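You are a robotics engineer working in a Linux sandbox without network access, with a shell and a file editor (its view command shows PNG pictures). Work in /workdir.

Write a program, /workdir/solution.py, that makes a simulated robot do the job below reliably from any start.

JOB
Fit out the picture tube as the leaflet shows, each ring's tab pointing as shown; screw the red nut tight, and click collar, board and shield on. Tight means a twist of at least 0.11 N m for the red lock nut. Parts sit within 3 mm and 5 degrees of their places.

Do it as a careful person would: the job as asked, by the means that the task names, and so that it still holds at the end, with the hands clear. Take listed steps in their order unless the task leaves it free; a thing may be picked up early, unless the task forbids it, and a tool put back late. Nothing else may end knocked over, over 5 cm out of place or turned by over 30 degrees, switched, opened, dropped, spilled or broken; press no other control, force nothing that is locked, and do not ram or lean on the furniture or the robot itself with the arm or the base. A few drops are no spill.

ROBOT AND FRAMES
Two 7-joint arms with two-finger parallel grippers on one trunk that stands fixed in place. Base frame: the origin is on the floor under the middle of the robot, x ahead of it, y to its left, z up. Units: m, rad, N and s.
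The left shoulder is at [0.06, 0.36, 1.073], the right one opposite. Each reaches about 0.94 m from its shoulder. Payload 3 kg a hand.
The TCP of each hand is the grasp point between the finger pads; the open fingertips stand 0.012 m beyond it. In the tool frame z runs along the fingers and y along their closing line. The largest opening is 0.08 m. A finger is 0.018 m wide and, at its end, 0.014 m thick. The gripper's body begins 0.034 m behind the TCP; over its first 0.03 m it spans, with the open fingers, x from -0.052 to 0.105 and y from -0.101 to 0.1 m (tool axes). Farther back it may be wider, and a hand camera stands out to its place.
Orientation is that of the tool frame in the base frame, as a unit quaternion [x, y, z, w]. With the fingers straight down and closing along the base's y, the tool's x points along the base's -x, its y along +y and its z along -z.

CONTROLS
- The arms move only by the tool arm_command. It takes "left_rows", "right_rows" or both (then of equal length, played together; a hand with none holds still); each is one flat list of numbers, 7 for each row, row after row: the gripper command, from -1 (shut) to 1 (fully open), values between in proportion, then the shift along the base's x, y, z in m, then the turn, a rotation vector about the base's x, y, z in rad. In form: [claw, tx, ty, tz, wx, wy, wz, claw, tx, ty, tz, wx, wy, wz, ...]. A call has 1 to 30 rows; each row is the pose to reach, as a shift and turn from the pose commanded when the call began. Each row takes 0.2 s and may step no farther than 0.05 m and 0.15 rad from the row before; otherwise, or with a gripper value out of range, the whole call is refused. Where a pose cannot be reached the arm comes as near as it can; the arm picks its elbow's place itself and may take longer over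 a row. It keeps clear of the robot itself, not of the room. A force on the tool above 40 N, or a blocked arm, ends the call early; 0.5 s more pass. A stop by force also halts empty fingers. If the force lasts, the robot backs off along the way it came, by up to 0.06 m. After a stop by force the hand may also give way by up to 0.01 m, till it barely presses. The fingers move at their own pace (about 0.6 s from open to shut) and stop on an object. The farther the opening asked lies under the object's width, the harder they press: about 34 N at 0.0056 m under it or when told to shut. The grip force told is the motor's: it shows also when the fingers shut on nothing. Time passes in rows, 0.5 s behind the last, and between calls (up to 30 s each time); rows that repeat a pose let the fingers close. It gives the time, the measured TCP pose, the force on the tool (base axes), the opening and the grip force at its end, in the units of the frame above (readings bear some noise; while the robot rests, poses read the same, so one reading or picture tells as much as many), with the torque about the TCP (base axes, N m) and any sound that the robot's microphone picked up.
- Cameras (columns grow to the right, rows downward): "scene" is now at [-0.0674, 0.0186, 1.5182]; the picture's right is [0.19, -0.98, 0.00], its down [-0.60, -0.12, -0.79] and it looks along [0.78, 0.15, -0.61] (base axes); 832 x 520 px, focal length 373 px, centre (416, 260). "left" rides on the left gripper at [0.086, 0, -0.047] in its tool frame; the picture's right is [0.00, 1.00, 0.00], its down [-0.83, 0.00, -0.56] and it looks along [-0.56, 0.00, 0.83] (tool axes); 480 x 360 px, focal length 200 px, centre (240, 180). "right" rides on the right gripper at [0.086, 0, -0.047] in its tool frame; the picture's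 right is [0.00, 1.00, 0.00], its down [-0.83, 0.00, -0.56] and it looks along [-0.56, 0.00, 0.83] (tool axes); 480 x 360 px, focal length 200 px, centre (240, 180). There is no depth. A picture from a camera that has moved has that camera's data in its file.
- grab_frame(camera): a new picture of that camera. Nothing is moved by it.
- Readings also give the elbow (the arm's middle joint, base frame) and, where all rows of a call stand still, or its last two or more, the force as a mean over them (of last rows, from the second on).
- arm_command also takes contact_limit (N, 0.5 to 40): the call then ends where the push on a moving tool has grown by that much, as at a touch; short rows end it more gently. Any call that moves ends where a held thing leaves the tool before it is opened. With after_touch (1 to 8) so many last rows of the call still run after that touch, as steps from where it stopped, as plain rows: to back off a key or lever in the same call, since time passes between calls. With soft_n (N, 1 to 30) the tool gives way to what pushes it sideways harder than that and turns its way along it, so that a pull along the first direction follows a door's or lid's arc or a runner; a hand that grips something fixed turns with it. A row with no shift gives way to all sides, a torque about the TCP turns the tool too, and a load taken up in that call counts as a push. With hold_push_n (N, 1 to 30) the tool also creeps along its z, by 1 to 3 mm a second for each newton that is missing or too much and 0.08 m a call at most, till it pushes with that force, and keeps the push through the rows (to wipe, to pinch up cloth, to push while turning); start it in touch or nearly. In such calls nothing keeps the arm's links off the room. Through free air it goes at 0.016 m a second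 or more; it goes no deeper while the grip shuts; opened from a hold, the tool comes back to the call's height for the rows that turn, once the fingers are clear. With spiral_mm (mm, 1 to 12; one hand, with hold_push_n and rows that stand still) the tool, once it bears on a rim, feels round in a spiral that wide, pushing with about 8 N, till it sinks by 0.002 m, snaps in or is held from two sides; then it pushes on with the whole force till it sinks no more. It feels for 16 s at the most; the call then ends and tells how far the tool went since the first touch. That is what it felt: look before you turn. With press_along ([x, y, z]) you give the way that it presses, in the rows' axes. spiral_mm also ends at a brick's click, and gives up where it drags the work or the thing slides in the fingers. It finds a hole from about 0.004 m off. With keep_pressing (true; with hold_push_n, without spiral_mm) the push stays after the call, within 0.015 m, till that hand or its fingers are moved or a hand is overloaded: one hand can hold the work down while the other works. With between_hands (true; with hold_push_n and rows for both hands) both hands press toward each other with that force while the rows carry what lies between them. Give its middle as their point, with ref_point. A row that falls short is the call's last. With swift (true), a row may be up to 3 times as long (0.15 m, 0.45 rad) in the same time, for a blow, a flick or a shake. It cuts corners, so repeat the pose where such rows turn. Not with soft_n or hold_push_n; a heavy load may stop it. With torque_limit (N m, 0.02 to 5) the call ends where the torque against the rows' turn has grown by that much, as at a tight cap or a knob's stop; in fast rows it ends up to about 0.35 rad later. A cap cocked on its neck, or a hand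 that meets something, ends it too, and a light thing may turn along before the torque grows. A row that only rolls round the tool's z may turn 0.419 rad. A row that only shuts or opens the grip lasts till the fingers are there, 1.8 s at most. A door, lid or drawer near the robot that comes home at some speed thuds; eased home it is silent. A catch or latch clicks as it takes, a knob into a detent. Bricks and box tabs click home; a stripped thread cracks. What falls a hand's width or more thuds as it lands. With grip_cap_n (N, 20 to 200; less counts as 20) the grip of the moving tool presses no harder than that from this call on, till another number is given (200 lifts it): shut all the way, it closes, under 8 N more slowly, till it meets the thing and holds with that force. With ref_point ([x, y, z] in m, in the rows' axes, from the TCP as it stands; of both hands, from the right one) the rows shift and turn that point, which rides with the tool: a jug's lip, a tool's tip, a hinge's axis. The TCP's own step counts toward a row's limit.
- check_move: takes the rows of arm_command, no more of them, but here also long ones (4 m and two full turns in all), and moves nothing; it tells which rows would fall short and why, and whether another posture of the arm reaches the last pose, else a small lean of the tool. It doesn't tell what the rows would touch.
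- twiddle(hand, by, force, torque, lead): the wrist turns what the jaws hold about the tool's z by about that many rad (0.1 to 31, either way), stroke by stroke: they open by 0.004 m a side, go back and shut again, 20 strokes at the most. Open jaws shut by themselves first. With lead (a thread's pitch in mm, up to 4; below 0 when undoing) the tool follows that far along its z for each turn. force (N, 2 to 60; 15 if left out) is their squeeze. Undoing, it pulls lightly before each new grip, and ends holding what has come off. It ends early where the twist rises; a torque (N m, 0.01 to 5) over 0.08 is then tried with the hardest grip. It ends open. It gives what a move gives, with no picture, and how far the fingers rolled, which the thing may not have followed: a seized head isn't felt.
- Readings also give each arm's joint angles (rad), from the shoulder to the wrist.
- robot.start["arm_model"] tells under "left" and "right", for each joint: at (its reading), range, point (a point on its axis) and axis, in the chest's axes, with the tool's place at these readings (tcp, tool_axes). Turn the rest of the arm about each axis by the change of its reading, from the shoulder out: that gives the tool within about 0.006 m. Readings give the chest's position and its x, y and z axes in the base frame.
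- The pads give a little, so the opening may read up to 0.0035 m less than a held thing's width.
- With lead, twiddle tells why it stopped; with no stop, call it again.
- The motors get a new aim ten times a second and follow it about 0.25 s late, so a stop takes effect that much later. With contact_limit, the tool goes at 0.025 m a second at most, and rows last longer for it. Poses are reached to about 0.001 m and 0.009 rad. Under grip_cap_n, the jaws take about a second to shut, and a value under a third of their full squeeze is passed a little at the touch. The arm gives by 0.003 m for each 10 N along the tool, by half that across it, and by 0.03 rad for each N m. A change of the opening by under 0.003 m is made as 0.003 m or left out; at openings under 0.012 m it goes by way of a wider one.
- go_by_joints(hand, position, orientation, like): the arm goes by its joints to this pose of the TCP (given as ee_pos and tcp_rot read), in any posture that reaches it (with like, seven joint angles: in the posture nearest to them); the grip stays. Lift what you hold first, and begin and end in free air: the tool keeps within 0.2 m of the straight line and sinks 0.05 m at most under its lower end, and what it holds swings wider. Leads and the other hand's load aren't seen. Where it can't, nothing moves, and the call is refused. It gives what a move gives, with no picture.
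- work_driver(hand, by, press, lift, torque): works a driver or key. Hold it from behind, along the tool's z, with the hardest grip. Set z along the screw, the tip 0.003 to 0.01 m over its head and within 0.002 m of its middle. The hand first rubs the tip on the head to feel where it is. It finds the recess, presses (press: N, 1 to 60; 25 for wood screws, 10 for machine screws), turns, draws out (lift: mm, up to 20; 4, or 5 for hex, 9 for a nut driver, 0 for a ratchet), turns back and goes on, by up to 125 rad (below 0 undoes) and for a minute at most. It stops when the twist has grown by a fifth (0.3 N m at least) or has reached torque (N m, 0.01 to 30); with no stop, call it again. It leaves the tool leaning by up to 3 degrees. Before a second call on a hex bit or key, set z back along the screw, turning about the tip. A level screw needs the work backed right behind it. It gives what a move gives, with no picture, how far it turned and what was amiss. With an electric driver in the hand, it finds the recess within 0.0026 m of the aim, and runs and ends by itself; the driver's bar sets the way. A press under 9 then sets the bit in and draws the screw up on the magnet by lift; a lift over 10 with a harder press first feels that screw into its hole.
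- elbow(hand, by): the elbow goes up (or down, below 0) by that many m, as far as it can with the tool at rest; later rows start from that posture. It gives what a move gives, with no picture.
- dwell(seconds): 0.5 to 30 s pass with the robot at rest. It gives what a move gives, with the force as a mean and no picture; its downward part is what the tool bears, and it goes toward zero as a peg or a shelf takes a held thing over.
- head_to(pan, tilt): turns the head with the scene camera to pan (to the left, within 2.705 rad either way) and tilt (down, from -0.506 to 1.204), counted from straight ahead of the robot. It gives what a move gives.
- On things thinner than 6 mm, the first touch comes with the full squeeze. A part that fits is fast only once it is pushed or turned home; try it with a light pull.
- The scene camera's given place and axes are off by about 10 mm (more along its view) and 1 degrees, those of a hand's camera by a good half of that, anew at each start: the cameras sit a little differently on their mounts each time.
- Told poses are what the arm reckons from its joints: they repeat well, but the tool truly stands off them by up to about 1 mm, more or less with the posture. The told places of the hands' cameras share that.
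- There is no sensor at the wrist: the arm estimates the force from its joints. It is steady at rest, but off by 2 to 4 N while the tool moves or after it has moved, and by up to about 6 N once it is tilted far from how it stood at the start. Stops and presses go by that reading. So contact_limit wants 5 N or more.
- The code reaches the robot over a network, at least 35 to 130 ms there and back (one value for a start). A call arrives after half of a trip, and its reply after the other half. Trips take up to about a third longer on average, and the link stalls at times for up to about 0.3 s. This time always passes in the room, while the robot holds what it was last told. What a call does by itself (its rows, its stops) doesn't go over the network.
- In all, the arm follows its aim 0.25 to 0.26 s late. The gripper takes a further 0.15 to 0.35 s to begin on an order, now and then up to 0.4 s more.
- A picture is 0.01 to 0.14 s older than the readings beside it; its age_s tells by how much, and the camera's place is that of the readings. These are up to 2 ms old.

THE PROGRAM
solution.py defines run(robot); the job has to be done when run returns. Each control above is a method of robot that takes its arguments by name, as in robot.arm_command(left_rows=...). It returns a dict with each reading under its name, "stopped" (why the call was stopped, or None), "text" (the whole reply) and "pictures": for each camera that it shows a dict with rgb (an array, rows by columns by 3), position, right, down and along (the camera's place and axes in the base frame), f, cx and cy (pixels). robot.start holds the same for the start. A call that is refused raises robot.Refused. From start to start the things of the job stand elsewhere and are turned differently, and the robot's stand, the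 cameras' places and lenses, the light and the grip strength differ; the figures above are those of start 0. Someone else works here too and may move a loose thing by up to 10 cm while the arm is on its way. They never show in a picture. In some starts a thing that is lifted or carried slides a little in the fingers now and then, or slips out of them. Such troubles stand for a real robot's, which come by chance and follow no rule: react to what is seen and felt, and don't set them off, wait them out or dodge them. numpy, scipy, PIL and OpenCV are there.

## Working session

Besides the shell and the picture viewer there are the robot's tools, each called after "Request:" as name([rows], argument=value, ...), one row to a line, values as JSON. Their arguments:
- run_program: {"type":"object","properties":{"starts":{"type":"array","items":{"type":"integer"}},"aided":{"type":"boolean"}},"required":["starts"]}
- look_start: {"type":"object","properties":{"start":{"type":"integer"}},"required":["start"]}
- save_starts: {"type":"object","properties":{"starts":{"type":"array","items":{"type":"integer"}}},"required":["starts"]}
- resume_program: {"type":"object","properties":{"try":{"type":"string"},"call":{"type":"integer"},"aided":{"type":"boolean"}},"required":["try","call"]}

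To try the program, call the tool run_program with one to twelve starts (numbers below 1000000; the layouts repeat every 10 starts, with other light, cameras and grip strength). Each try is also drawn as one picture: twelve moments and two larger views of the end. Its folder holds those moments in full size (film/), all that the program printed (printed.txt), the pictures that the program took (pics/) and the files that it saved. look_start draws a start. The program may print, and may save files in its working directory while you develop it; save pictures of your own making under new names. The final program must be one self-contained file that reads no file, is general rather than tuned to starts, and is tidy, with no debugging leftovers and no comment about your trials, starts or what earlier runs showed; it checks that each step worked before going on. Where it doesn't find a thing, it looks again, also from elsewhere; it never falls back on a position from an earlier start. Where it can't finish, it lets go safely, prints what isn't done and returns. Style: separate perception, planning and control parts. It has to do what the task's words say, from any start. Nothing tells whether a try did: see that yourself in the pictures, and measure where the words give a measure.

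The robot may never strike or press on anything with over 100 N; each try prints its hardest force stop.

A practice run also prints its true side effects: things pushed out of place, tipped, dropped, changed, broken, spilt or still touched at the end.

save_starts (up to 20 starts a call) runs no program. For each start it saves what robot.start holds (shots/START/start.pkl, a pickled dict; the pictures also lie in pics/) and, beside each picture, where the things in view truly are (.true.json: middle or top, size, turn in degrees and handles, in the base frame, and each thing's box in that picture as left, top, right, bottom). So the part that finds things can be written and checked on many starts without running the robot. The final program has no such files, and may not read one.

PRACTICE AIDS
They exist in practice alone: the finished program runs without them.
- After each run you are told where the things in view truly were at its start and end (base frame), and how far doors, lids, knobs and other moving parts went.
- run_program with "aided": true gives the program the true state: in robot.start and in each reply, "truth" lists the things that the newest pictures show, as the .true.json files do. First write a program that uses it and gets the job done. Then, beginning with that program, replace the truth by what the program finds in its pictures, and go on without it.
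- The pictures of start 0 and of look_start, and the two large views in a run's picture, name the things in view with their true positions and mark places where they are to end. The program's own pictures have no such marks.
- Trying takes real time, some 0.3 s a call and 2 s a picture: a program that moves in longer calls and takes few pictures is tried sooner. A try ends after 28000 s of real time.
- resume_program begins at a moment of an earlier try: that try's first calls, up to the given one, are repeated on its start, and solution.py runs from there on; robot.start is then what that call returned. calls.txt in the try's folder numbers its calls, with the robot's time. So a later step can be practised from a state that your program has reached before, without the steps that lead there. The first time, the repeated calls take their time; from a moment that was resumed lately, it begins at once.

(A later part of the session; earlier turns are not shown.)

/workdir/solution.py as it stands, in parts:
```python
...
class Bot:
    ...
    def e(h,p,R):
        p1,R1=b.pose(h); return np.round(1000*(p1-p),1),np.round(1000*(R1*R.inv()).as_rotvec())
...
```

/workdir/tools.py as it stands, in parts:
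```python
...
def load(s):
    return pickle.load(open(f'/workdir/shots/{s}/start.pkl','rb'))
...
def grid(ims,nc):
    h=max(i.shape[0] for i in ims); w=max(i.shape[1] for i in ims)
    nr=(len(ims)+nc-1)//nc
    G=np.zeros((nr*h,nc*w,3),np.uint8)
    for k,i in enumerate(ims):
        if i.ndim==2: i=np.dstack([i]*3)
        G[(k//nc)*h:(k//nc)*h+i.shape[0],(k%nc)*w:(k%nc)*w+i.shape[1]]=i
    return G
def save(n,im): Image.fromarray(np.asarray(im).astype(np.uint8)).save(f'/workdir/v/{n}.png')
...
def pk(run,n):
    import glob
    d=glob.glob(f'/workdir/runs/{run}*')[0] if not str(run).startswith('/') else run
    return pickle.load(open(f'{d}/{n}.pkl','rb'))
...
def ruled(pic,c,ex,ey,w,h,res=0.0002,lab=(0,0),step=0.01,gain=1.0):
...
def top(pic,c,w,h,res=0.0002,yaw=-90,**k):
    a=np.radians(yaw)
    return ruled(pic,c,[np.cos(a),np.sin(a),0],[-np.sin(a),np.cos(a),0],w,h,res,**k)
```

Request:
run_program(starts=[1], aided=true)

```text
start 1: the program ran to its end; ended at 69 s after 54 calls; force stops 0; side effects: none; picture: runs/007_start1/film.png
truly, at the start (base frame, m): picture tube middle [0.728, 0.195, 0.968], turned -94.0 degrees; blue degaussing coil middle [0.674, 0.44, 0.865], turned 84.0 degrees; deflection yoke middle [0.704, 0.483, 0.898], turned -58.0 degrees; purple magnet ring middle [0.672, 0.016, 0.878], turned -86.0 degrees; white spacer middle [0.747, 0.021, 0.878], turned -86.0 degrees; green magnet ring middle [0.677, -0.051, 0.878], turned -86.0 degrees; white spacer middle [0.752, -0.045, 0.878], turned -86.0 degrees; yellow magnet ring middle [0.681, -0.117, 0.878], turned -86.0 degrees; white spacer middle [0.756, -0.112, 0.878], turned -86.0 degrees; red lock nut middle [0.761, -0.179, 0.88], turned 4.0 degrees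; steel neck collar middle [0.693, -0.183, 0.88], turned 4.0 degrees; brown neck board middle [0.827, 0.472, 0.871], turned 143.0 degrees; tin shield middle [0.588, -0.262, 0.867], turned -68.0 degrees; ring board middle [0.699, -0.082, 0.869], turned -86.0 degrees; leaflet middle [0.936, -0.075, 0.993], turned -90.0 degrees
truly, at the end (base frame, m): picture tube middle [0.728, 0.195, 0.968], turned -94.0 degrees; blue degaussing coil middle [0.674, 0.44, 0.865], turned 84.0 degrees; deflection yoke middle [0.704, 0.483, 0.898], turned -58.0 degrees; purple magnet ring middle [0.672, 0.016, 0.878], turned -86.0 degrees; white spacer middle [0.747, 0.021, 0.878], turned -86.0 degrees; green magnet ring middle [0.677, -0.051, 0.878], turned -86.0 degrees; white spacer middle [0.752, -0.045, 0.878], turned -86.0 degrees; yellow magnet ring middle [0.681, -0.117, 0.878], turned -86.0 degrees; white spacer middle [0.756, -0.112, 0.878], turned -86.0 degrees; red lock nut middle [0.761, -0.179, 0.88], turned 4.0 degrees; steel neck collar middle [0.693, -0.183, 0.88], turned 4.0 degrees; brown neck board middle [0.827, 0.472, 0.871], turned 143.0 degrees; tin shield middle [0.588, -0.262, 0.867], turned -68.0 degrees; ring board middle [0.699, -0.082, 0.869], turned -86.0 degrees; yoke rest middle [0.91, 0.335, 0.87], turned -90.0 degrees; leaflet middle [0.936, -0.075, 0.993], turned -90.0 degrees
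truly, parts that move: small spray bottle trigger turns from 0 (shut) to 20 (open) degrees: -0 at the start, -0 to -0 on the way, -0 at the end
 down [ 0.1 -0.1 -0.2] [-7. -1. -5.]
open [-0.2  0.2 -0.1] [ 5. -3. -1.]
  dwell [-0.2  0.2 -0.1] [ 5. -3. -1.]
  corr [ 0.  -0.5 -0.3] [-5.  5. -3.]  cmd off [ 0.2 -0.2  0.1] [-5.  3.  1.]
  corr [-0.2 -0.1  1.2] [-3. -3.  7.]  cmd off [0.2 0.2 0.4] [ 0. -2.  4.]
  corr [-0.2  0.  -0.7] [ 5. -3. -3.]  cmd off [ 0.4  0.3 -0.8] [ 4.  1. -3.]
  corr [0.6 0.5 0.3] [-5.  5. -3.]  cmd off [ 0.6  0.3 -0.1] [-1.  4. -0.]
  down [0.8 0.4 0.2] [-5.  5. -3.]
  down [1.  0.4 0.3] [-5.  5. -3.]
  down [0.8 0.2 0.5] [-5.  5. -3.]
open [0.3 0.2 0.6] [ 2. -1. -4.]
  dwell [0.3 0.1 0.5] [ 2. -1.  0.]
  corr [-0.7 -0.  -0.5] [ 2. -1.  0.]  cmd off [-0.3 -0.1 -0.5] [-2.  1. -0.]
  corr [ 0.2  0.3 -0.3] [-5. -2. -3.]  cmd off [ 0.4 -0.1 -0.1] [-4.  2. -0.]
  corr [ 0.2 -0.1  0.7] [ 2. -1.  0.]  cmd off [ 0.3 -0.4  0.2] [2. 4. 2.]
  corr [ 0.1  0.1 -0.3] [ 2. -1.  0.]  cmd off [ 0.1 -0.3 -0.6] [0. 4. 2.]
  down [ 0.3 -0.   0. ] [ 2. -1.  0.]
  down [-0.5 -0.  -0.3] [ 2. -1.  0.]
  down [-0.3 -0.1 -0.3] [ 2. -1.  0.]
open [-0.6  0.2  0.6] [ 1.  2. -1.]
  dwell [-0.5  0.3  0.5] [ 0.  0. -2.]
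  corr [ 0.5  0.4 -0.6] [ 0.  0. -2.]  cmd off [ 0.5 -0.3 -0.5] [0. 0. 2.]
  corr [-0.3 -0.7  0.6] [0. 0. 6.]  cmd off [ 0.1 -0.7  0.1] [0. 0. 5.]
  corr [-0.6  0.5 -0.6] [ 1.  2. -2.]  cmd off [ 0.4  0.  -0.6] [ 0.  0. -1.]
  corr [ 0.9 -0.6  0.4] [ 0.  0. -2.]  cmd off [ 1.1 -0.4  0. ] [-1. -2.  1.]
  down [ 0.4 -0.8  0.6] [ 0.  0. -2.]
  down [0.7 0.2 0.7] [ 0.  0. -2.]
  down [ 0.4 -0.4  0.8] [ 1.  2. -2.]
open [-0.4  0.2  1.1] [-2.  0.  0.]
  dwell [-0.4  0.2  1. ] [-2.  0.  0.]
  corr [-0.5  0.3 -0.3] [-2.  0.  0.]  cmd off [ 0.4 -0.2 -1. ] [ 2. -0. -0.]
  corr [ 0.6 -0.5 -0.1] [-2.  0.  0.]  cmd off [ 0.9 -0.5 -0.7] [ 4. -0. -1.]
  corr [-0.3  0.5 -0.4] [ 8.  3. -2.]  cmd off [ 0.3 -0.  -0.7] [ 6. -0. -1.]
  corr [ 0.  -0.5  0. ] [-2.  0.  0.]  cmd off [ 0.6 -0.5 -0.3] [-2. -4.  0.]
  down [ 0.  -0.5  0.3] [-2.  2.  0.]
  down [ 0.  -0.3  0.3] [-2.  0.  0.]
  down [ 0.2 -0.6  0.4] [-2.  0.  0.]
open [-0.3 -0.3  0.7] [-0.  2.  1.]
  dwell [-0.2 -0.2  0.8] [-0.  2.  1.]
  corr [-0.3 -0.1 -0.2] [-1.  4.  1.]  cmd off [ 0.2  0.2 -0.8] [ 0. -2. -1.]
  corr [-0.5 -0.2 -0.4] [ 1. -6.  1.]  cmd off [ 0.5  0.2 -0.5] [ 1. -6. -1.]
  corr [0.7 0.1 0.6] [-0.  2. -1.]  cmd off [ 1.   0.4 -0.1] [-0. -0. -2.]
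  corr [ 0.2  0.3 -0.4] [-0.  2. -1.]  cmd off [ 0.3  0.2 -0.7] [ 0. -2. -1.]
  down [ 0.5  0.1 -0.5] [-0.  2. -1.]
  down [ 0.3  0.3 -0.7] [-1.  4. -1.]
  down [ 0.4  0.2 -0.1] [-1.  4. -1.]
```

```bash
cd /workdir; head -28 runs/007_start1/printed.txt
```

```text
open [-0.1  0.5 -0.4] [1. 2. 2.]
  dwell [-0.1  0.3 -0.3] [1. 2. 7.]
  corr [-0.1  0.2  0.5] [ 1.  2. -5.]  cmd off [ 0.1 -0.3  0.3] [-1. -2. -7.]
  corr [-0.  -1.  -0.5] [ 1.  2. -5.]  cmd off [ 0.2 -0.5 -0.3] [-2. -4. -1.]
  corr [-0.1  0.1  0.7] [ 1. -7.  7.]  cmd off [0.3 0.5 0.2] [-3. -5.  4.]
  corr [-0.1  0.1 -0.4] [-9.  0. -5.]  cmd off [ 0.4  0.3 -0.6] [-4.  2. -3.]
  down [-0.1  0.1 -0.6] [-9.  0. -2.]
  down [-0.1  0.3 -0.2] [-9.  0. -2.]
  down [ 0.1 -0.1 -0.2] [-7. -1. -5.]
open [-0.2  0.2 -0.1] [ 5. -3. -1.]
  dwell [-0.2  0.2 -0.1] [ 5. -3. -1.]
  corr [ 0.  -0.5 -0.3] [-5.  5. -3.]  cmd off [ 0.2 -0.2  0.1] [-5.  3.  1.]
  corr [-0.2 -0.1  1.2] [-3. -3.  7.]  cmd off [0.2 0.2 0.4] [ 0. -2.  4.]
  corr [-0.2  0.  -0.7] [ 5. -3. -3.]  cmd off [ 0.4  0.3 -0.8] [ 4.  1. -3.]
  corr [0.6 0.5 0.3] [-5.  5. -3.]  cmd off [ 0.6  0.3 -0.1] [-1.  4. -0.]
  down [0.8 0.4 0.2] [-5.  5. -3.]
  down [1.  0.4 0.3] [-5.  5. -3.]
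  down [0.8 0.2 0.5] [-5.  5. -3.]
open [0.3 0.2 0.6] [ 2. -1. -4.]
  dwell [0.3 0.1 0.5] [ 2. -1.  0.]
  corr [-0.7 -0.  -0.5] [ 2. -1.  0.]  cmd off [-0.3 -0.1 -0.5] [-2.  1. -0.]
  corr [ 0.2  0.3 -0.3] [-5. -2. -3.]  cmd off [ 0.4 -0.1 -0.1] [-4.  2. -0.]
  corr [ 0.2 -0.1  0.7] [ 2. -1.  0.]  cmd off [ 0.3 -0.4  0.2] [2. 4. 2.]
  corr [ 0.1  0.1 -0.3] [ 2. -1.  0.]  cmd off [ 0.1 -0.3 -0.6] [0. 4. 2.]
  down [ 0.3 -0.   0. ] [ 2. -1.  0.]
  down [-0.5 -0.  -0.3] [ 2. -1.  0.]
  down [-0.3 -0.1 -0.3] [ 2. -1.  0.]
open [-0.6  0.2  0.6] [ 1.  2. -1.]
```

```bash
cd /workdir
cat > t.py <<'E'
from ba import *
C=pickle.load(open('cal.pkl','rb'))
save('a',grid([top(C['oyoke0'],[0.674,0.44,0.865],0.24,0.2,0.0004,yaw=84),top(C['over1'],[0.728,0.195,0.88],0.24,0.2,0.0004,yaw=-94,gain=1.4),
ruled(C['low0'],np.array([0.728,0.195,0.9])-0.086*np.array([np.cos(-0.07),np.sin(-0.07),0]),[-0.07,-0.9976,0],[0,0,1],0.24,0.1,0.0004,lab=(0,0.04),gain=1.4),
ruled(C['low0'],np.array([0.728,0.195,0.9])-0.069*np.array([np.cos(-0.07),np.sin(-0.07),0]),[-0.07,-0.9976,0],[0,0,1],0.24,0.1,0.0004,lab=(0,0.04),gain=1.4)],2)[:760])
E
python3 t.py
```

```text
(no output)
```

View /workdir/v/a.png

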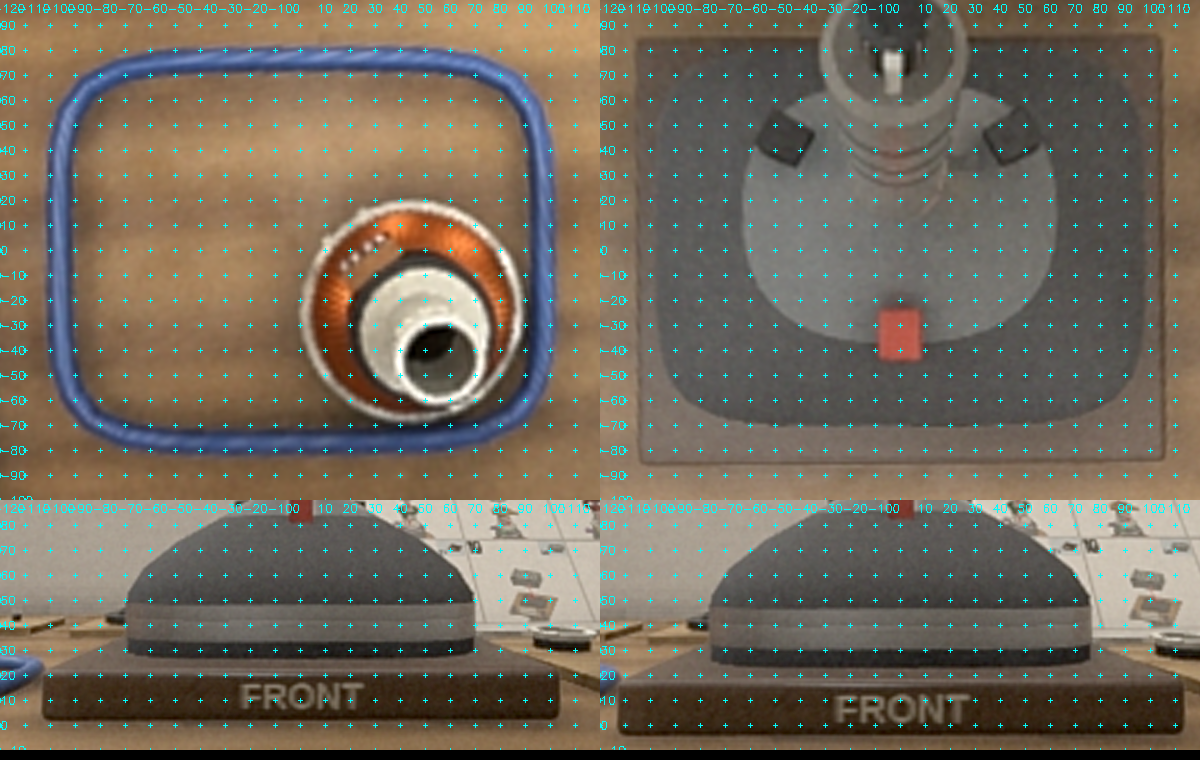

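```bash
cd /workdir
cat > base2.py <<'E'
import numpy as np, cv2, pickle
from scipy.spatial.transform import Rotation as Rot
DOWN=Rot.from_quat([0,1,0,0])
def Rz(a): return Rot.from_rotvec([0,0,np.radians(a)])
def Ry(a): return Rot.from_rotvec([0,np.radians(a),0])
def Rx(a): return Rot.from_rotvec([np.radians(a),0,0])
class Bot:
    def __init__(s,robot):
        s.r=robot; s.last=robot.start; s.gap={h:min(0.08,robot.start[h+'_finger_gap']) if robot.start[h+'_grip_force']<5 else 0 for h in('left','right')}; s.n=0
        s.aim={h:s.pose(h) for h in ('left','right')}
    def pose(s,h): return np.array(s.last[h+'_ee_pos']),Rot.from_quat(s.last[h+'_tcp_rot'])
    def say(s,h,tag):
        L=s.last; p,R=s.pose(h)
        extra=[l for l in L['text'].split('\n') if not l.startswith(('left_','right_','time','chest','head','left joints','right joints'))]
        print(h[0],tag,np.round(p,4),'F',L[h+'_contact_force'],'gap',L[h+'_finger_gap'],L[h+'_grip_force'],[e[:150] for e in extra])
    def go(s,h,p=None,R=None,gap=None,step=0.04,astep=0.14,hold=0,tag='',**kw):
        if gap is not None: s.gap[h]=gap
        p0,R0=s.aim[h]
        if p is None: p=p0
        if R is None: R=R0
        p=np.array(p,float)
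        while True:
            p0,R0=s.aim[h]
            d=p-p0; w=(R*R0.inv()).as_rotvec()
            n=max(1,int(np.ceil(max(np.linalg.norm(d)/step,np.linalg.norm(w)/astep))))
            rows=[[s.gap[h]/0.04-1,*(d*min(k,n)/n),*(w*min(k,n)/n)] for k in range(1,n+1+hold)][:30]
            s.last=s.r.arm_command(**{h+'_rows':[float(x) for r in rows for x in r]},**kw)
            s.aim[h]=(p0+rows[-1][1:4],Rot.from_rotvec(rows[-1][4:])*R0)
            p1,R1=s.pose(h)
            if s.last['stopped'] or np.linalg.norm(p1-s.aim[h][0])>0.003 or 'hold_push_n' in kw:
                s.aim[h]=(p1,R1 if (R1*s.aim[h][1].inv()).magnitude()>0.02 else s.aim[h][1]); break
            if n<=30: break
        if tag or s.last['stopped'] or np.linalg.norm(p1-p)>0.003: s.say(h,tag+' err'+str(np.round(1000*(p1-p),1)))
        return s.last
    def dz(s,h,d,**kw): return s.go(h,s.aim[h][0]+[0,0,d],**kw)
    def shot(s,c,name=None):
        r=s.r.grab_frame(camera=c); pic=r['pictures'][c]
        s.n+=1; s.truth=r.get('truth')
        pickle.dump({'pic':pic,'truth':r.get('truth'),'read':{k:v for k,v in s.last.items() if k not in('pictures','truth')}},open(f'{name or "s%03d"%s.n}.pkl','wb'))
        return pic
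    def tell(s,name):
        for t in s.truth or []:
            if name in t['name']: print('   T',t['name'],t['centre'],t['yaw'],t['tilt'],t['foot_top_z'])
CAM=np.array([0.086,0,-0.047]); ALONG=np.array([-0.5625,0,0.8268])
def view_pose(target,dist,R):
    return np.array(target)-R.apply(ALONG*dist+CAM)
E
cat > exp.py <<'E'
def run(robot):
    b=Bot(robot); L='left'; Rr='right'
    N=np.array([0.728,0.195,0.86]); ty=-94
    b.go(Rr,[0.5,-0.35,1.15],DOWN)
    # coil: hold the long side nearest the robot, hand yaw so that closing axis is across the wire
    cy=84; c=np.array([0.674,0.44,0.865])
    off=np.array([-0.045,0.0767,0]); g=c+Rz(cy).apply(off)
    Rg=Rz(cy-180)*DOWN
    b.go(L,[g[0],g[1],1.1],Rg,gap=0.03)
    b.go(L,[g[0],g[1],0.89],Rg)
    b.go(L,[g[0],g[1],0.865],Rg,contact_limit=6,step=0.005,tag='touch')
    b.dz(L,0.0008)
    b.go(L,gap=0,hold=2,tag='grip')
    zg=b.pose(L)[0][2]-0.865
    b.dz(L,0.1,step=0.02,tag='lift'); b.shot(L,'coil_held'); b.tell('coil')
    Rp=Rz(ty+180-180)*DOWN; gp=N+Rz(ty+180).apply(off)
    b.go(L,[g[0],g[1],1.11]); b.go(L,[gp[0],gp[1],1.11],Rp,step=0.025); b.shot(L,'coil_over'); b.tell('coil')
    b.go(L,[gp[0],gp[1],0.97],Rp,step=0.02)
    b.go(L,[gp[0],gp[1],0.9],Rp,contact_limit=6,step=0.005,tag='coil down'); b.shot(L,'coil_low'); b.tell('coil'); b.shot('scene','coil_scene')
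    b.dz(L,0.003)
    b.go(L,gap=0.02,hold=2,tag='release'); b.shot(L,'coil_rel'); b.tell('coil')
    b.go(L,[gp[0],gp[1],1.12],Rp); b.shot(L,'coil_done'); b.tell('coil'); b.tell('tube')
    # yoke
    yy=-58; fr=np.array([np.cos(np.radians(yy-90)),np.sin(np.radians(yy-90)),0])
    Rt=Rot.from_rotvec(np.cross(fr,[0,0,1])*np.radians(4.3))
    g=np.array([0.704,0.483,0.898])+Rt.apply([0,0,0.043]); Rg=Rt*Rz(yy+90)*DOWN
    b.go(L,[g[0],g[1],1.12],Rg,gap=0.06); b.go(L,g+[0,0,0.03],Rg); b.go(L,g,Rg,step=0.01)
    b.go(L,gap=0,hold=2,tag='grip'); b.dz(L,0.03,step=0.01,tag='lift')
    Rp=Rz(ty+90)*DOWN
    b.go(L,[g[0],g[1],1.0],Rp); b.shot(L,'yoke_held'); b.tell('yoke')
    b.go(L,[0.7,0.35,1.168],Rp); b.go(L,[N[0],N[1],1.168],Rp,step=0.02); b.shot(L,'yoke_over'); b.tell('yoke')
    b.go(L,[N[0],N[1],1.03],Rp,contact_limit=8,step=0.005,tag='yoke down'); b.shot(L,'yoke_low'); b.tell('yoke')
    b.go(L,gap=0.05,hold=2,tag='release')
    b.go(L,[N[0],N[1],1.12],Rp); b.shot(L,'yoke_done'); b.tell('yoke'); b.tell('tube')
    # purple ring straight from its post
    c=np.array([0.672,0.016,0.878])+Rz(4).apply([0.0073,0,0]); Rg=Rz(4+40)*DOWN
    b.go(L,[c[0],c[1],1.12],Rg,gap=0.052); b.go(L,[c[0],c[1],0.91],Rg); b.shot(L,'ring_pre'); b.go(L,[c[0],c[1],0.8875],Rg,step=0.005,contact_limit=6,tag='at ring')
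    b.go(L,gap=0,hold=2,tag='grip'); b.dz(L,0.03,step=0.01,tag='lift'); b.shot(L,'ring_held'); b.tell('purple')
    Rp=Rz(ty+90-90+40)*DOWN
    b.go(L,[c[0],c[1],1.10],Rp); b.go(L,[N[0],N[1],1.10],Rp,step=0.02); b.shot(L,'ring_over'); b.tell('purple')
    b.go(L,[N[0],N[1],1.0435],Rp,contact_limit=6,step=0.005,tag='ring down'); b.shot(L,'ring_low'); b.tell('purple')
    b.go(L,gap=0.055,hold=2,tag='release'); b.shot(L,'ring_rel'); b.tell('purple')
    b.go(L,[N[0],N[1],1.12],Rp); b.shot(L,'ring_done'); b.tell('purple'); b.tell('yoke')
E
cat base2.py exp.py > solution.py
```

```text
(no output)
```

Request:
run_program(starts=[1], aided=true)

```text
start 1: the program ran to its end; ended at 68 s after 51 calls; force stops 0; side effects: none; picture: runs/008_start1/film.png
truly, at the start (base frame, m): picture tube middle [0.728, 0.195, 0.968], turned -94.0 degrees; blue degaussing coil middle [0.674, 0.44, 0.865], turned 84.0 degrees; deflection yoke middle [0.704, 0.483, 0.898], turned -58.0 degrees; purple magnet ring middle [0.672, 0.016, 0.878], turned -86.0 degrees; white spacer middle [0.747, 0.021, 0.878], turned -86.0 degrees; green magnet ring middle [0.677, -0.051, 0.878], turned -86.0 degrees; white spacer middle [0.752, -0.045, 0.878], turned -86.0 degrees; yellow magnet ring middle [0.681, -0.117, 0.878], turned -86.0 degrees; white spacer middle [0.756, -0.112, 0.878], turned -86.0 degrees; red lock nut middle [0.761, -0.179, 0.88], turned 4.0 degrees; steel neck collar middle [0.693, -0.183, 0.88], turned 4.0 degrees; brown neck board middle [0.827, 0.472, 0.871], turned 143.0 degrees; tin shield middle [0.588, -0.262, 0.867], turned -68.0 degrees; ring board middle [0.699, -0.082, 0.869], turned -86.0 degrees; leaflet middle [0.936, -0.075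, 0.993], turned -90.0 degrees
truly, at the end (base frame, m): picture tube middle [0.728, 0.195, 0.968], turned -94.0 degrees; blue degaussing coil middle [0.727, 0.195, 0.887], turned 85.0 degrees; deflection yoke middle [0.727, 0.195, 0.999], turned -94.0 degrees; purple magnet ring middle [0.728, 0.202, 1.006], turned 176.0 degrees; white spacer middle [0.747, 0.021, 0.878], turned -86.0 degrees; green magnet ring middle [0.677, -0.051, 0.878], turned -86.0 degrees; white spacer middle [0.752, -0.045, 0.878], turned -86.0 degrees; yellow magnet ring middle [0.681, -0.117, 0.878], turned -86.0 degrees; white spacer middle [0.756, -0.112, 0.878], turned -86.0 degrees; red lock nut middle [0.761, -0.179, 0.88], turned 4.0 degrees; steel neck collar middle [0.693, -0.183, 0.88], turned 4.0 degrees; brown neck board middle [0.827, 0.472, 0.871], turned 143.0 degrees; tin shield middle [0.588, -0.262, 0.867], turned -68.0 degrees; yoke rest middle [0.91, 0.335, 0.87], turned -90.0 degrees; ring board middle [0.699, -0.082, 0.869], turned -86.0 degrees; leaflet middle [0.936, -0.075, 0.993], turned -90.0 degrees
truly, parts that move: small spray bottle trigger turns from 0 (shut) to 20 (open) degrees: -0 at the start, -0 to -0 on the way, -0 at the end
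0093 37.2 ["stopped in row 8 (left hand): the force on the tool changed by as much as was asked; the commanded pose now lies on the row's line, as far along as th"]
   T blue degaussing coil [0.729, 0.189, 0.923] 82.0 5 [0.907, 0.939]
l release err[-1.9 -0.1  0.8] [0.6462 0.1557 0.9434] F [-6.3, 1.6, 3.0] gap 0.0193 0.1 []
   T blue degaussing coil [0.727, 0.195, 0.887] 85.0 0 [0.88, 0.894]
   T blue degaussing coil [0.727, 0.195, 0.887] 85.0 0 [0.88, 0.894]
   T picture tube [0.728, 0.195, 0.968] -94.0 0 [0.86, 1.076]
l grip err[-0.  -0.1 -0.3] [0.7067 0.4846 0.9406] F [-0.6, -0.7, 2.2] gap 0.0283 36.9 []
l lift err[-0.6 -0.4  0.2] [0.7061 0.4843 0.9711] F [0.3, -0.2, -1.9] gap 0.0283 37.1 []
   T deflection yoke [0.705, 0.483, 0.957] -97.0 1 [0.915, 1.0]
   T yoke rest [0.91, 0.335, 0.87] -90.0 0 [0.86, 0.881]
   T deflection yoke [0.726, 0.195, 1.125] -97.0 1 [1.083, 1.168]
   T yoke rest [0.91, 0.335, 0.87] -90.0 0 [0.86, 0.881]
l yoke down err[ 0.7 -0.1 28.7] [0.7287 0.1949 1.0587] F [0.5, 1.4, -2.3] gap 0.0283 37.1 ["stopped in row 24 (left hand): the force on the tool changed by as much as was asked; the commanded pose now lies on the row's line, as far along as t"]
   T deflection yoke [0.727, 0.195, 1.016] -96.0 1 [0.974, 1.058]
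   T yoke rest [0.91, 0.335, 0.87] -90.0 0 [0.86, 0.881]
l release err[-0.8 -0.3  0.9] [0.7279 0.1946 1.0596] F [0.8, 1.5, 0.8] gap 0.0503 0.1 []
   T deflection yoke [0.727, 0.196, 0.999] -94.0 0 [0.958, 1.04]
   T yoke rest [0.91, 0.335, 0.87] -90.0 0 [0.86, 0.881]
   T picture tube [0.728, 0.195, 0.968] -94.0 0 [0.86, 1.076]
l at ring err[-0.9 -0.7  0.5] [0.6784 0.0158 0.888 ] F [2.2, 0.0, 2.8] gap 0.0503 0.1 []
l grip err[-1.  -0.7  0.5] [0.6783 0.0158 0.888 ] F [2.2, 0.0, 2.9] gap 0.0415 37.2 []
l lift err[-0.7 -0.7  0.6] [0.6786 0.0158 0.9181] F [1.0, 1.0, -0.2] gap 0.0415 36.6 []
   T purple magnet ring [0.672, 0.016, 0.909] -86.0 0 [0.906, 0.911]
   T purple magnet ring [0.728, 0.202, 1.091] 176.0 0 [1.089, 1.093]
l ring down err[-1.   0.   0.4] [0.727  0.195  1.0439] F [0.5, 1.3, 0.1] gap 0.0415 36.5 []
   T purple magnet ring [0.728, 0.202, 1.034] 176.0 1 [1.031, 1.037]
l release err[-0.9  0.1  0.3] [0.7271 0.1951 1.0438] F [0.4, 1.3, 0.2] gap 0.0555 0.0 []
   T purple magnet ring [0.728, 0.202, 1.006] 176.0 0 [1.004, 1.008]
   T purple magnet ring [0.728, 0.202, 1.006] 176.0 0 [1.004, 1.008]
   T deflection yoke [0.727, 0.195, 0.999] -94.0 0 [0.958, 1.04]
   T yoke rest [0.91, 0.335, 0.87] -90.0 0 [0.86, 0.881]
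```

```bash
cd /workdir; head -32 runs/008_start1/printed.txt; python3 -c "
from tools import *
def g(n): return pk('008',n)['pic']['rgb'][::-1,::-1]
save('a',grid([g(n) for n in ['coil_held','coil_low','coil_done','yoke_held','yoke_over','yoke_low','ring_held','ring_over','ring_rel']],3))"
```

```text
l touch err[0.1 0.1 7.4] [0.5931 0.4034 0.8724] F [0.4, 0.9, 0.9] gap 0.0303 0.1 ["stopped in row 6 (left hand): the force on the tool changed by as much as was asked; the commanded pose now lies on the row's line, as far along as th"]
l grip err[-0.2  0.1  0.3] [0.5929 0.4035 0.8735] F [0.4, 0.5, 0.0] gap 0.0093 37.2 []
l lift err[-1.   0.2  0.4] [0.5921 0.4036 0.9736] F [-0.2, -1.7, -1.6] gap 0.0093 36.7 []
   T blue degaussing coil [0.675, 0.433, 0.963] 79.0 1 [0.954, 0.973]
   T blue degaussing coil [0.728, 0.186, 1.085] 81.0 11 [1.055, 1.114]
l coil down err[-0.2  0.3 39.6] [0.6481 0.1558 0.9396] F [0.6, 0.9, 3.0] gap 0.0093 37.2 ["stopped in row 8 (left hand): the force on the tool changed by as much as was asked; the commanded pose now lies on the row's line, as far along as th"]
   T blue degaussing coil [0.729, 0.189, 0.923] 82.0 5 [0.907, 0.939]
l release err[-1.9 -0.1  0.8] [0.6462 0.1557 0.9434] F [-6.3, 1.6, 3.0] gap 0.0193 0.1 []
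   T blue degaussing coil [0.727, 0.195, 0.887] 85.0 0 [0.88, 0.894]
   T blue degaussing coil [0.727, 0.195, 0.887] 85.0 0 [0.88, 0.894]
   T picture tube [0.728, 0.195, 0.968] -94.0 0 [0.86, 1.076]
l grip err[-0.  -0.1 -0.3] [0.7067 0.4846 0.9406] F [-0.6, -0.7, 2.2] gap 0.0283 36.9 []
l lift err[-0.6 -0.4  0.2] [0.7061 0.4843 0.9711] F [0.3, -0.2, -1.9] gap 0.0283 37.1 []
   T deflection yoke [0.705, 0.483, 0.957] -97.0 1 [0.915, 1.0]
   T yoke rest [0.91, 0.335, 0.87] -90.0 0 [0.86, 0.881]
   T deflection yoke [0.726, 0.195, 1.125] -97.0 1 [1.083, 1.168]
   T yoke rest [0.91, 0.335, 0.87] -90.0 0 [0.86, 0.881]
l yoke down err[ 0.7 -0.1 28.7] [0.7287 0.1949 1.0587] F [0.5, 1.4, -2.3] gap 0.0283 37.1 ["stopped in row 24 (left hand): the force on the tool changed by as much as was asked; the commanded pose now lies on the row's line, as far along as t"]
   T deflection yoke [0.727, 0.195, 1.016] -96.0 1 [0.974, 1.058]
   T yoke rest [0.91, 0.335, 0.87] -90.0 0 [0.86, 0.881]
l release err[-0.8 -0.3  0.9] [0.7279 0.1946 1.0596] F [0.8, 1.5, 0.8] gap 0.0503 0.1 []
   T deflection yoke [0.727, 0.196, 0.999] -94.0 0 [0.958, 1.04]
   T yoke rest [0.91, 0.335, 0.87] -90.0 0 [0.86, 0.881]
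   T picture tube [0.728, 0.195, 0.968] -94.0 0 [0.86, 1.076]
l at ring err[-0.9 -0.7  0.5] [0.6784 0.0158 0.888 ] F [2.2, 0.0, 2.8] gap 0.0503 0.1 []
l grip err[-1.  -0.7  0.5] [0.6783 0.0158 0.888 ] F [2.2, 0.0, 2.9] gap 0.0415 37.2 []
l lift err[-0.7 -0.7  0.6] [0.6786 0.0158 0.9181] F [1.0, 1.0, -0.2] gap 0.0415 36.6 []
   T purple magnet ring [0.672, 0.016, 0.909] -86.0 0 [0.906, 0.911]
   T purple magnet ring [0.728, 0.202, 1.091] 176.0 0 [1.089, 1.093]
l ring down err[-1.   0.   0.4] [0.727  0.195  1.0439] F [0.5, 1.3, 0.1] gap 0.0415 36.5 []
   T purple magnet ring [0.728, 0.202, 1.034] 176.0 1 [1.031, 1.037]
l release err[-0.9  0.1  0.3] [0.7271 0.1951 1.0438] F [0.4, 1.3, 0.2] gap 0.0555 0.0 []
```

View /workdir/v/a.png

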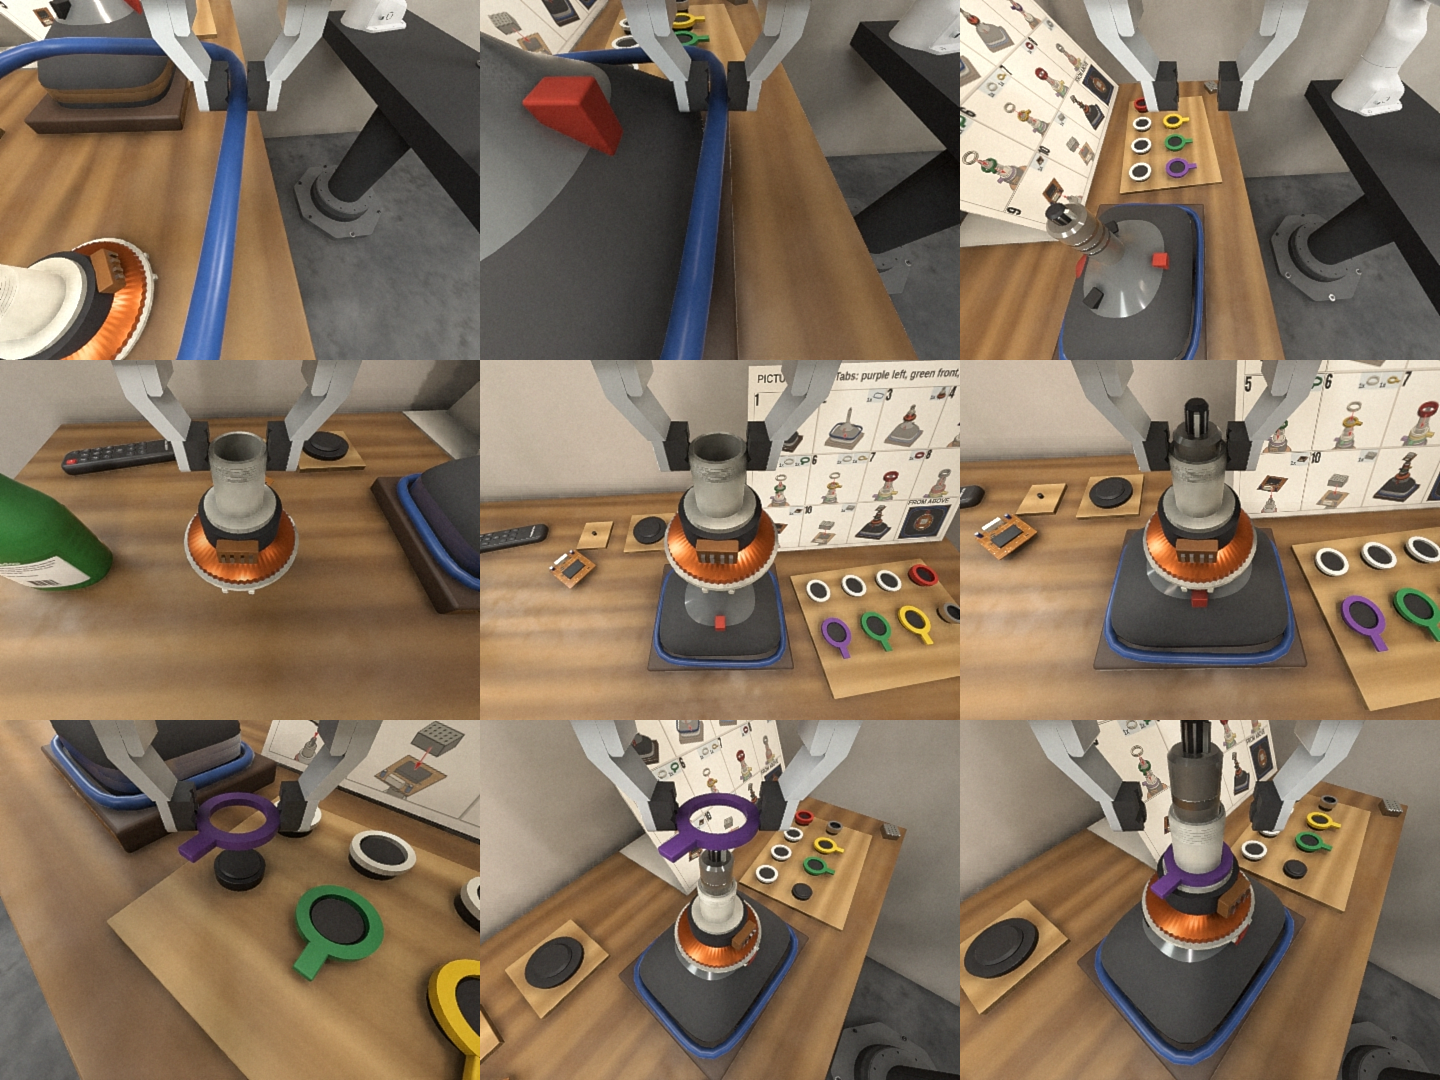

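```bash
cd /workdir
tail -3 runs/008_start1/calls.txt
cat > exp.py <<'E'
def run(robot):
    b=Bot(robot); L='left'; Rr='right'
    N=np.array([0.7277,0.195,0.86]); ty=-94
    spot=np.array([0.60,0.01,0.86])
    def find(name,near):
        return min((t for t in b.truth if name in t['name']),key=lambda t:np.linalg.norm(np.array(t['centre'])[:2]-near[:2]))
    def tell(name,near):
        t=find(name,np.array(near)); print('   T',t['name'],t['centre'],t['yaw'],t['tilt'],t['foot_top_z']); return t
    def relay(name,c,w,zt=0.8845):
        Rg=Rz(4+35)*DOWN
        b.go(Rr,[c[0],c[1],0.96],Rg,gap=w+0.01); b.go(Rr,[c[0],c[1],0.90],Rg); b.go(Rr,[c[0],c[1],0.888],Rg,step=0.005)
        b.go(Rr,gap=0,hold=2,tag='grip'); b.dz(Rr,0.025,step=0.01)
        b.go(Rr,spot+[0,0,0.053],Rz(4)*DOWN); b.go(Rr,spot+[0,0,0.02])
        b.go(Rr,spot+[0,0,0.005],contact_limit=6,step=0.005); b.go(Rr,gap=w+0.01,hold=1); b.dz(Rr,0.06); b.go(Rr,[0.55,-0.25,1.0])
    def fetch(name,w,tab):
        b.go(L,[0.6,0.05,1.12],DOWN,gap=w+0.012); b.go(L,spot+[0,0,0.06],Rz(-31)*DOWN); b.shot(L,name+'_flat'); t=tell(name,spot)
        c=np.array(t['centre']); yaw=-31
        if tab: yaw=t['yaw']+90; c=c+Rz(yaw).apply([0.0073,0,0])
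        b.go(L,[c[0],c[1],0.882],Rz(yaw)*DOWN); b.go(L,[c[0],c[1],0.865],contact_limit=6,step=0.005); b.dz(L,0.0004)
        b.go(L,gap=0,hold=2,tag='grip'); b.dz(L,0.03,step=0.01); b.go(L,[0.6,0.05,1.10])
    def stack(name,w,yaw,release=True):
        b.go(L,[N[0],N[1],1.10],Rz(yaw)*DOWN,step=0.025); b.shot(L,name+'_over'); tell(name,N)
        b.go(L,[N[0],N[1],1.0432],contact_limit=6,step=0.005,tag='down')
        if release:
            b.go(L,gap=w+0.012,hold=2); b.dz(L,0.06); b.shot(L,name+'_done'); tell(name,N)
    o=np.array([0.0073,0.0005,0])
    for name,c,w,yaw in (('spacer',[0.747,0.021],0.038,-4),('green',np.array([0.677,-0.051,0])+o,0.042,-4),('spacer',[0.752,-0.045],0.038,-4),('yellow',np.array([0.681,-0.117,0])+o,0.042,86),('spacer',[0.756,-0.112],0.038,-4)):
        relay(name,c,w); fetch(name,w,name!='spacer'); stack(name,w,yaw)
    relay('nut',[0.761,-0.179],0.04); fetch('nut',0.04,False); stack('nut',0.04,-4,False)
    b.shot(L,'nut_low'); tell('nut',N)
E
cat base2.py exp.py > solution.py
```

```text
49 66.7 s grab_frame
50 67.6 s arm_command
51 67.7 s grab_frame
```

Request:
resume_program(try="008_start1", call=51, aided=true)

```text
start 1: the program ran to its end; ended at 273 s after 154 calls; force stops 1, the hardest at 40 N; side effects: pt lock is still touched; picture: runs/009_start1/film.png
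truly, at the start (base frame, m): picture tube middle [0.728, 0.195, 0.968], turned -94.0 degrees; blue degaussing coil middle [0.674, 0.44, 0.865], turned 84.0 degrees; deflection yoke middle [0.704, 0.483, 0.898], turned -58.0 degrees; purple magnet ring middle [0.672, 0.016, 0.878], turned -86.0 degrees; white spacer middle [0.747, 0.021, 0.878], turned -86.0 degrees; green magnet ring middle [0.677, -0.051, 0.878], turned -86.0 degrees; white spacer middle [0.752, -0.045, 0.878], turned -86.0 degrees; yellow magnet ring middle [0.681, -0.117, 0.878], turned -86.0 degrees; white spacer middle [0.756, -0.112, 0.878], turned -86.0 degrees; red lock nut middle [0.761, -0.179, 0.88], turned 4.0 degrees; steel neck collar middle [0.693, -0.183, 0.88], turned 4.0 degrees; brown neck board middle [0.827, 0.472, 0.871], turned 143.0 degrees; tin shield middle [0.588, -0.262, 0.867], turned -68.0 degrees; ring board middle [0.699, -0.082, 0.869], turned -86.0 degrees; leaflet middle [0.936, -0.075, 0.993], turned -90.0 degrees
truly, at the end (base frame, m): picture tube middle [0.728, 0.195, 0.968], turned -94.0 degrees; blue degaussing coil middle [0.727, 0.195, 0.887], turned 85.0 degrees; deflection yoke middle [0.727, 0.195, 0.999], turned -94.0 degrees; purple magnet ring middle [0.728, 0.202, 1.006], turned 176.0 degrees; white spacer middle [0.807, 0.059, 0.862], turned 165.0 degrees; green magnet ring middle [0.706, 0.068, 0.888], turned 60.0 degrees; white spacer middle [0.566, 0.017, 0.862], turned 84.0 degrees; yellow magnet ring middle [0.727, 0.188, 1.011], turned -8.0 degrees; white spacer middle [0.728, 0.195, 1.015], turned -94.0 degrees; red lock nut middle [0.728, 0.195, 1.052], turned -5.0 degrees; steel neck collar middle [0.691, -0.175, 0.879], turned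 -3.0 degrees; brown neck board middle [0.827, 0.472, 0.871], turned 143.0 degrees; tin shield middle [0.588, -0.262, 0.867], turned -68.0 degrees; ring board middle [0.701, -0.081, 0.869], turned -87.0 degrees; yoke rest middle [0.91, 0.335, 0.87], turned -90.0 degrees; leaflet middle [0.936, -0.075, 0.993], turned -90.0 degrees
truly, parts that move: small spray bottle trigger turns from 0 (shut) to 20 (open) degrees: -0 at the start, -0 to -0 on the way, -0 at the end; right door of the cupboard turns from 0 (shut) to 110 (open) degrees: 0 at the start, 0 to 0 on the way, 0 at the end
84] F [-0.7, 0.2, 0.5] gap 0.0376 37.0 ['stops so far: 1, the hardest at 40 N']
r  err[ 0.2 -0.5 15.4] [0.6002 0.0095 0.8804] F [-0.2, -0.3, 0.3] gap 0.0376 36.8 ['stops so far: 1, the hardest at 40 N', "stopped in row 3 (right hand): the force on the tool changed by as much as was asked; the commanded pose now lies on the row's line, as far along as t"]
   T white spacer [0.601, 0.009, 0.87] -123.0 11 [0.863, 0.877]
l  err[-1.7  1.6 15.5] [0.5993 0.0106 0.8805] F [2.0, 1.0, 1.3] gap 0.0498 0.0 ['stops so far: 1, the hardest at 40 N', "stopped in row 3 (left hand): the force on the tool changed by as much as was asked; the commanded pose now lies on the row's line, as far along as th"]
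l grip err[ 0.2 -1.  -0.4] [0.5995 0.0096 0.8805] F [1.6, 1.3, 0.9] gap 0.0374 36.6 ['stops so far: 1, the hardest at 40 N']
   T white spacer [0.73, 0.194, 1.089] -97.0 8 [1.083, 1.095]
l down err[ 0.4 -1.1 10.6] [0.7281 0.1939 1.0538] F [0.2, 0.1, 0.4] gap 0.0374 37.2 ['stops so far: 1, the hardest at 40 N', "stopped in row 12 (left hand): the force on the tool changed by as much as was asked; the commanded pose now lies on the row's line, as far along as t"]
   T white spacer [0.729, 0.195, 1.037] -96.0 28 [1.025, 1.049]
r grip err[-0.8  1.1  0. ] [ 0.7602 -0.1779  0.888 ] F [-0.3, 0.9, 1.6] gap 0.039 37.2 ['stops so far: 1, the hardest at 40 N']
r  err[-1.   1.2 15.3] [0.599  0.0112 0.8803] F [-0.9, -3.1, -0.4] gap 0.039 37.5 ['stops so far: 1, the hardest at 40 N', "stopped in row 2 (right hand): the force on the tool changed by as much as was asked; the commanded pose now lies on the row's line, as far along as t"]
   T red lock nut [0.599, 0.011, 0.872] -31.0 10 [0.863, 0.881]
l  err[ 0.   0.3 15.7] [0.599  0.0113 0.8807] F [-0.8, -1.0, 1.3] gap 0.0504 0.1 ['stops so far: 1, the hardest at 40 N', "stopped in row 3 (left hand): the force on the tool changed by as much as was asked; the commanded pose now lies on the row's line, as far along as th"]
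l grip err[ 0.1  0.  -0.3] [0.5991 0.0113 0.8808] F [-0.8, -0.9, 1.4] gap 0.0389 37.3 ['stops so far: 1, the hardest at 40 N']
   T red lock nut [0.728, 0.195, 1.091] -5.0 10 [1.082, 1.1]
l down err[-0.3  0.1 17.4] [0.7274 0.1951 1.0606] F [0.6, 1.8, 0.2] gap 0.0389 36.2 ['stops so far: 1, the hardest at 40 N', "stopped in row 10 (left hand): the force on the tool changed by as much as was asked; the commanded pose now lies on the row's line, as far along as t"]
   T red lock nut [0.728, 0.195, 1.052] -5.0 10 [1.043, 1.062]
```

```bash
cd /workdir; cut -c1-170 runs/009_start1/printed.txt | head -24
```

```text
r grip err[-0.3 -0.1 -0.1] [0.7467 0.0209 0.8879] F [-0.7, -1.3, 1.2] gap 0.0376 37.3 []
r  err[-0.8 -0.2 15.4] [0.5992 0.0098 0.8804] F [-1.4, -2.7, 1.6] gap 0.0376 36.8 ["stopped in row 2 (right hand): the force on the tool changed by as much as was asked; 
   T white spacer [0.6, 0.01, 0.87] -119.0 24 [0.857, 0.883]
l  err[ 0.   0.5 15.4] [0.6    0.0105 0.8804] F [0.0, 0.7, 0.0] gap 0.0505 0.0 ["stopped in row 2 (left hand): the force on the tool changed by as much as was asked; the 
l grip err[ 0.4  0.  -0.2] [0.6004 0.0105 0.8806] F [-0.5, 1.5, 0.6] gap 0.0067 37.3 []
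   T white spacer [0.727, 0.18, 1.092] -91.0 25 [1.078, 1.105]
l down err[ 0.6 -0.2 45.2] [0.7283 0.1948 1.0884] F [1.6, 0.0, 1.7] gap 0.0065 36.6 ["stopped in row 5 (left hand): the force on the tool changed by as much as was asked;
   T white spacer [0.802, 0.058, 0.866] 166.0 12 [0.859, 0.873]
r grip err[ 0.1 -0.  -0.5] [ 0.6844 -0.0505  0.8875] F [-1.4, -1.5, 1.5] gap 0.0418 36.8 []
r  err[-0.5 -0.1  0.3] [0.5995 0.0099 0.8803] F [-0.9, -2.5, 2.4] gap 0.0417 37.5 ['stops so far: 1, the hardest at 40 N', 'stopped in row 1 (right hand): the force on th
r  err[-0.4  0.1 15.3] [0.5996 0.0101 0.8803] F [-0.1, -1.5, 0.1] gap 0.0418 37.1 ['stops so far: 1, the hardest at 40 N', "stopped in row 3 (right hand): the force on th
   T green magnet ring [0.593, 0.014, 0.868] -122.0 14 [0.858, 0.879]
l  err[-0.8 -0.3 15.6] [0.5984 0.0098 0.8806] F [1.8, -1.1, -0.5] gap 0.0536 0.1 ['stops so far: 1, the hardest at 40 N', "stopped in row 3 (left hand): the force on the 
l grip err[ 0.   0.  -0.4] [0.5984 0.0098 0.8806] F [1.7, -0.9, -1.1] gap 0.0413 37.0 ['stops so far: 1, the hardest at 40 N']
l  err[-0.1  0.2 -1. ] [0.5983 0.01   0.91  ] F [1.7, 0.1, -1.8] gap 0.0312 0.1 ['stops so far: 1, the hardest at 40 N', 'stopped in row 4 (left hand): the held thing lef
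   T green magnet ring [0.712, 0.186, 1.07] -44.0 70 [1.041, 1.099]
l down err[ 1.1 -3.  50.2] [0.7288 0.192  1.0934] F [3.1, -4.0, 0.7] gap 0.0043 36.9 ['stops so far: 1, the hardest at 40 N', "stopped in row 4 (left hand): the force on 
l  err[-1.2  3.3  0.1] [0.7276 0.1953 1.1535] F [1.6, 1.5, -1.2] gap 0.0541 0.0 ['stops so far: 1, the hardest at 40 N']
   T green magnet ring [0.709, 0.068, 0.889] 67.0 91 [0.855, 0.922]
r grip err[-0.3  0.   0.1] [ 0.7517 -0.045   0.8881] F [-0.5, -1.4, 1.7] gap 0.0376 36.9 ['stops so far: 1, the hardest at 40 N']
r  err[-0.6  0.1 15.4] [0.5994 0.0101 0.8804] F [-0.9, -1.2, -0.9] gap 0.0376 37.1 ['stops so far: 1, the hardest at 40 N', "stopped in row 2 (right hand): the force on t
   T white spacer [0.601, 0.01, 0.869] -119.0 22 [0.857, 0.881]
l  err[-0.2 -0.4 15.4] [0.6008 0.0096 0.8804] F [1.1, 1.9, 1.8] gap 0.0501 0.0 ['stops so far: 1, the hardest at 40 N', "stopped in row 3 (left hand): the force on the to
l grip err[ 0.1  0.1 -0.2] [0.6009 0.0097 0.8806] F [1.4, 2.2, 1.2] gap 0.0 25.8 ['stops so far: 1, the hardest at 40 N']
```

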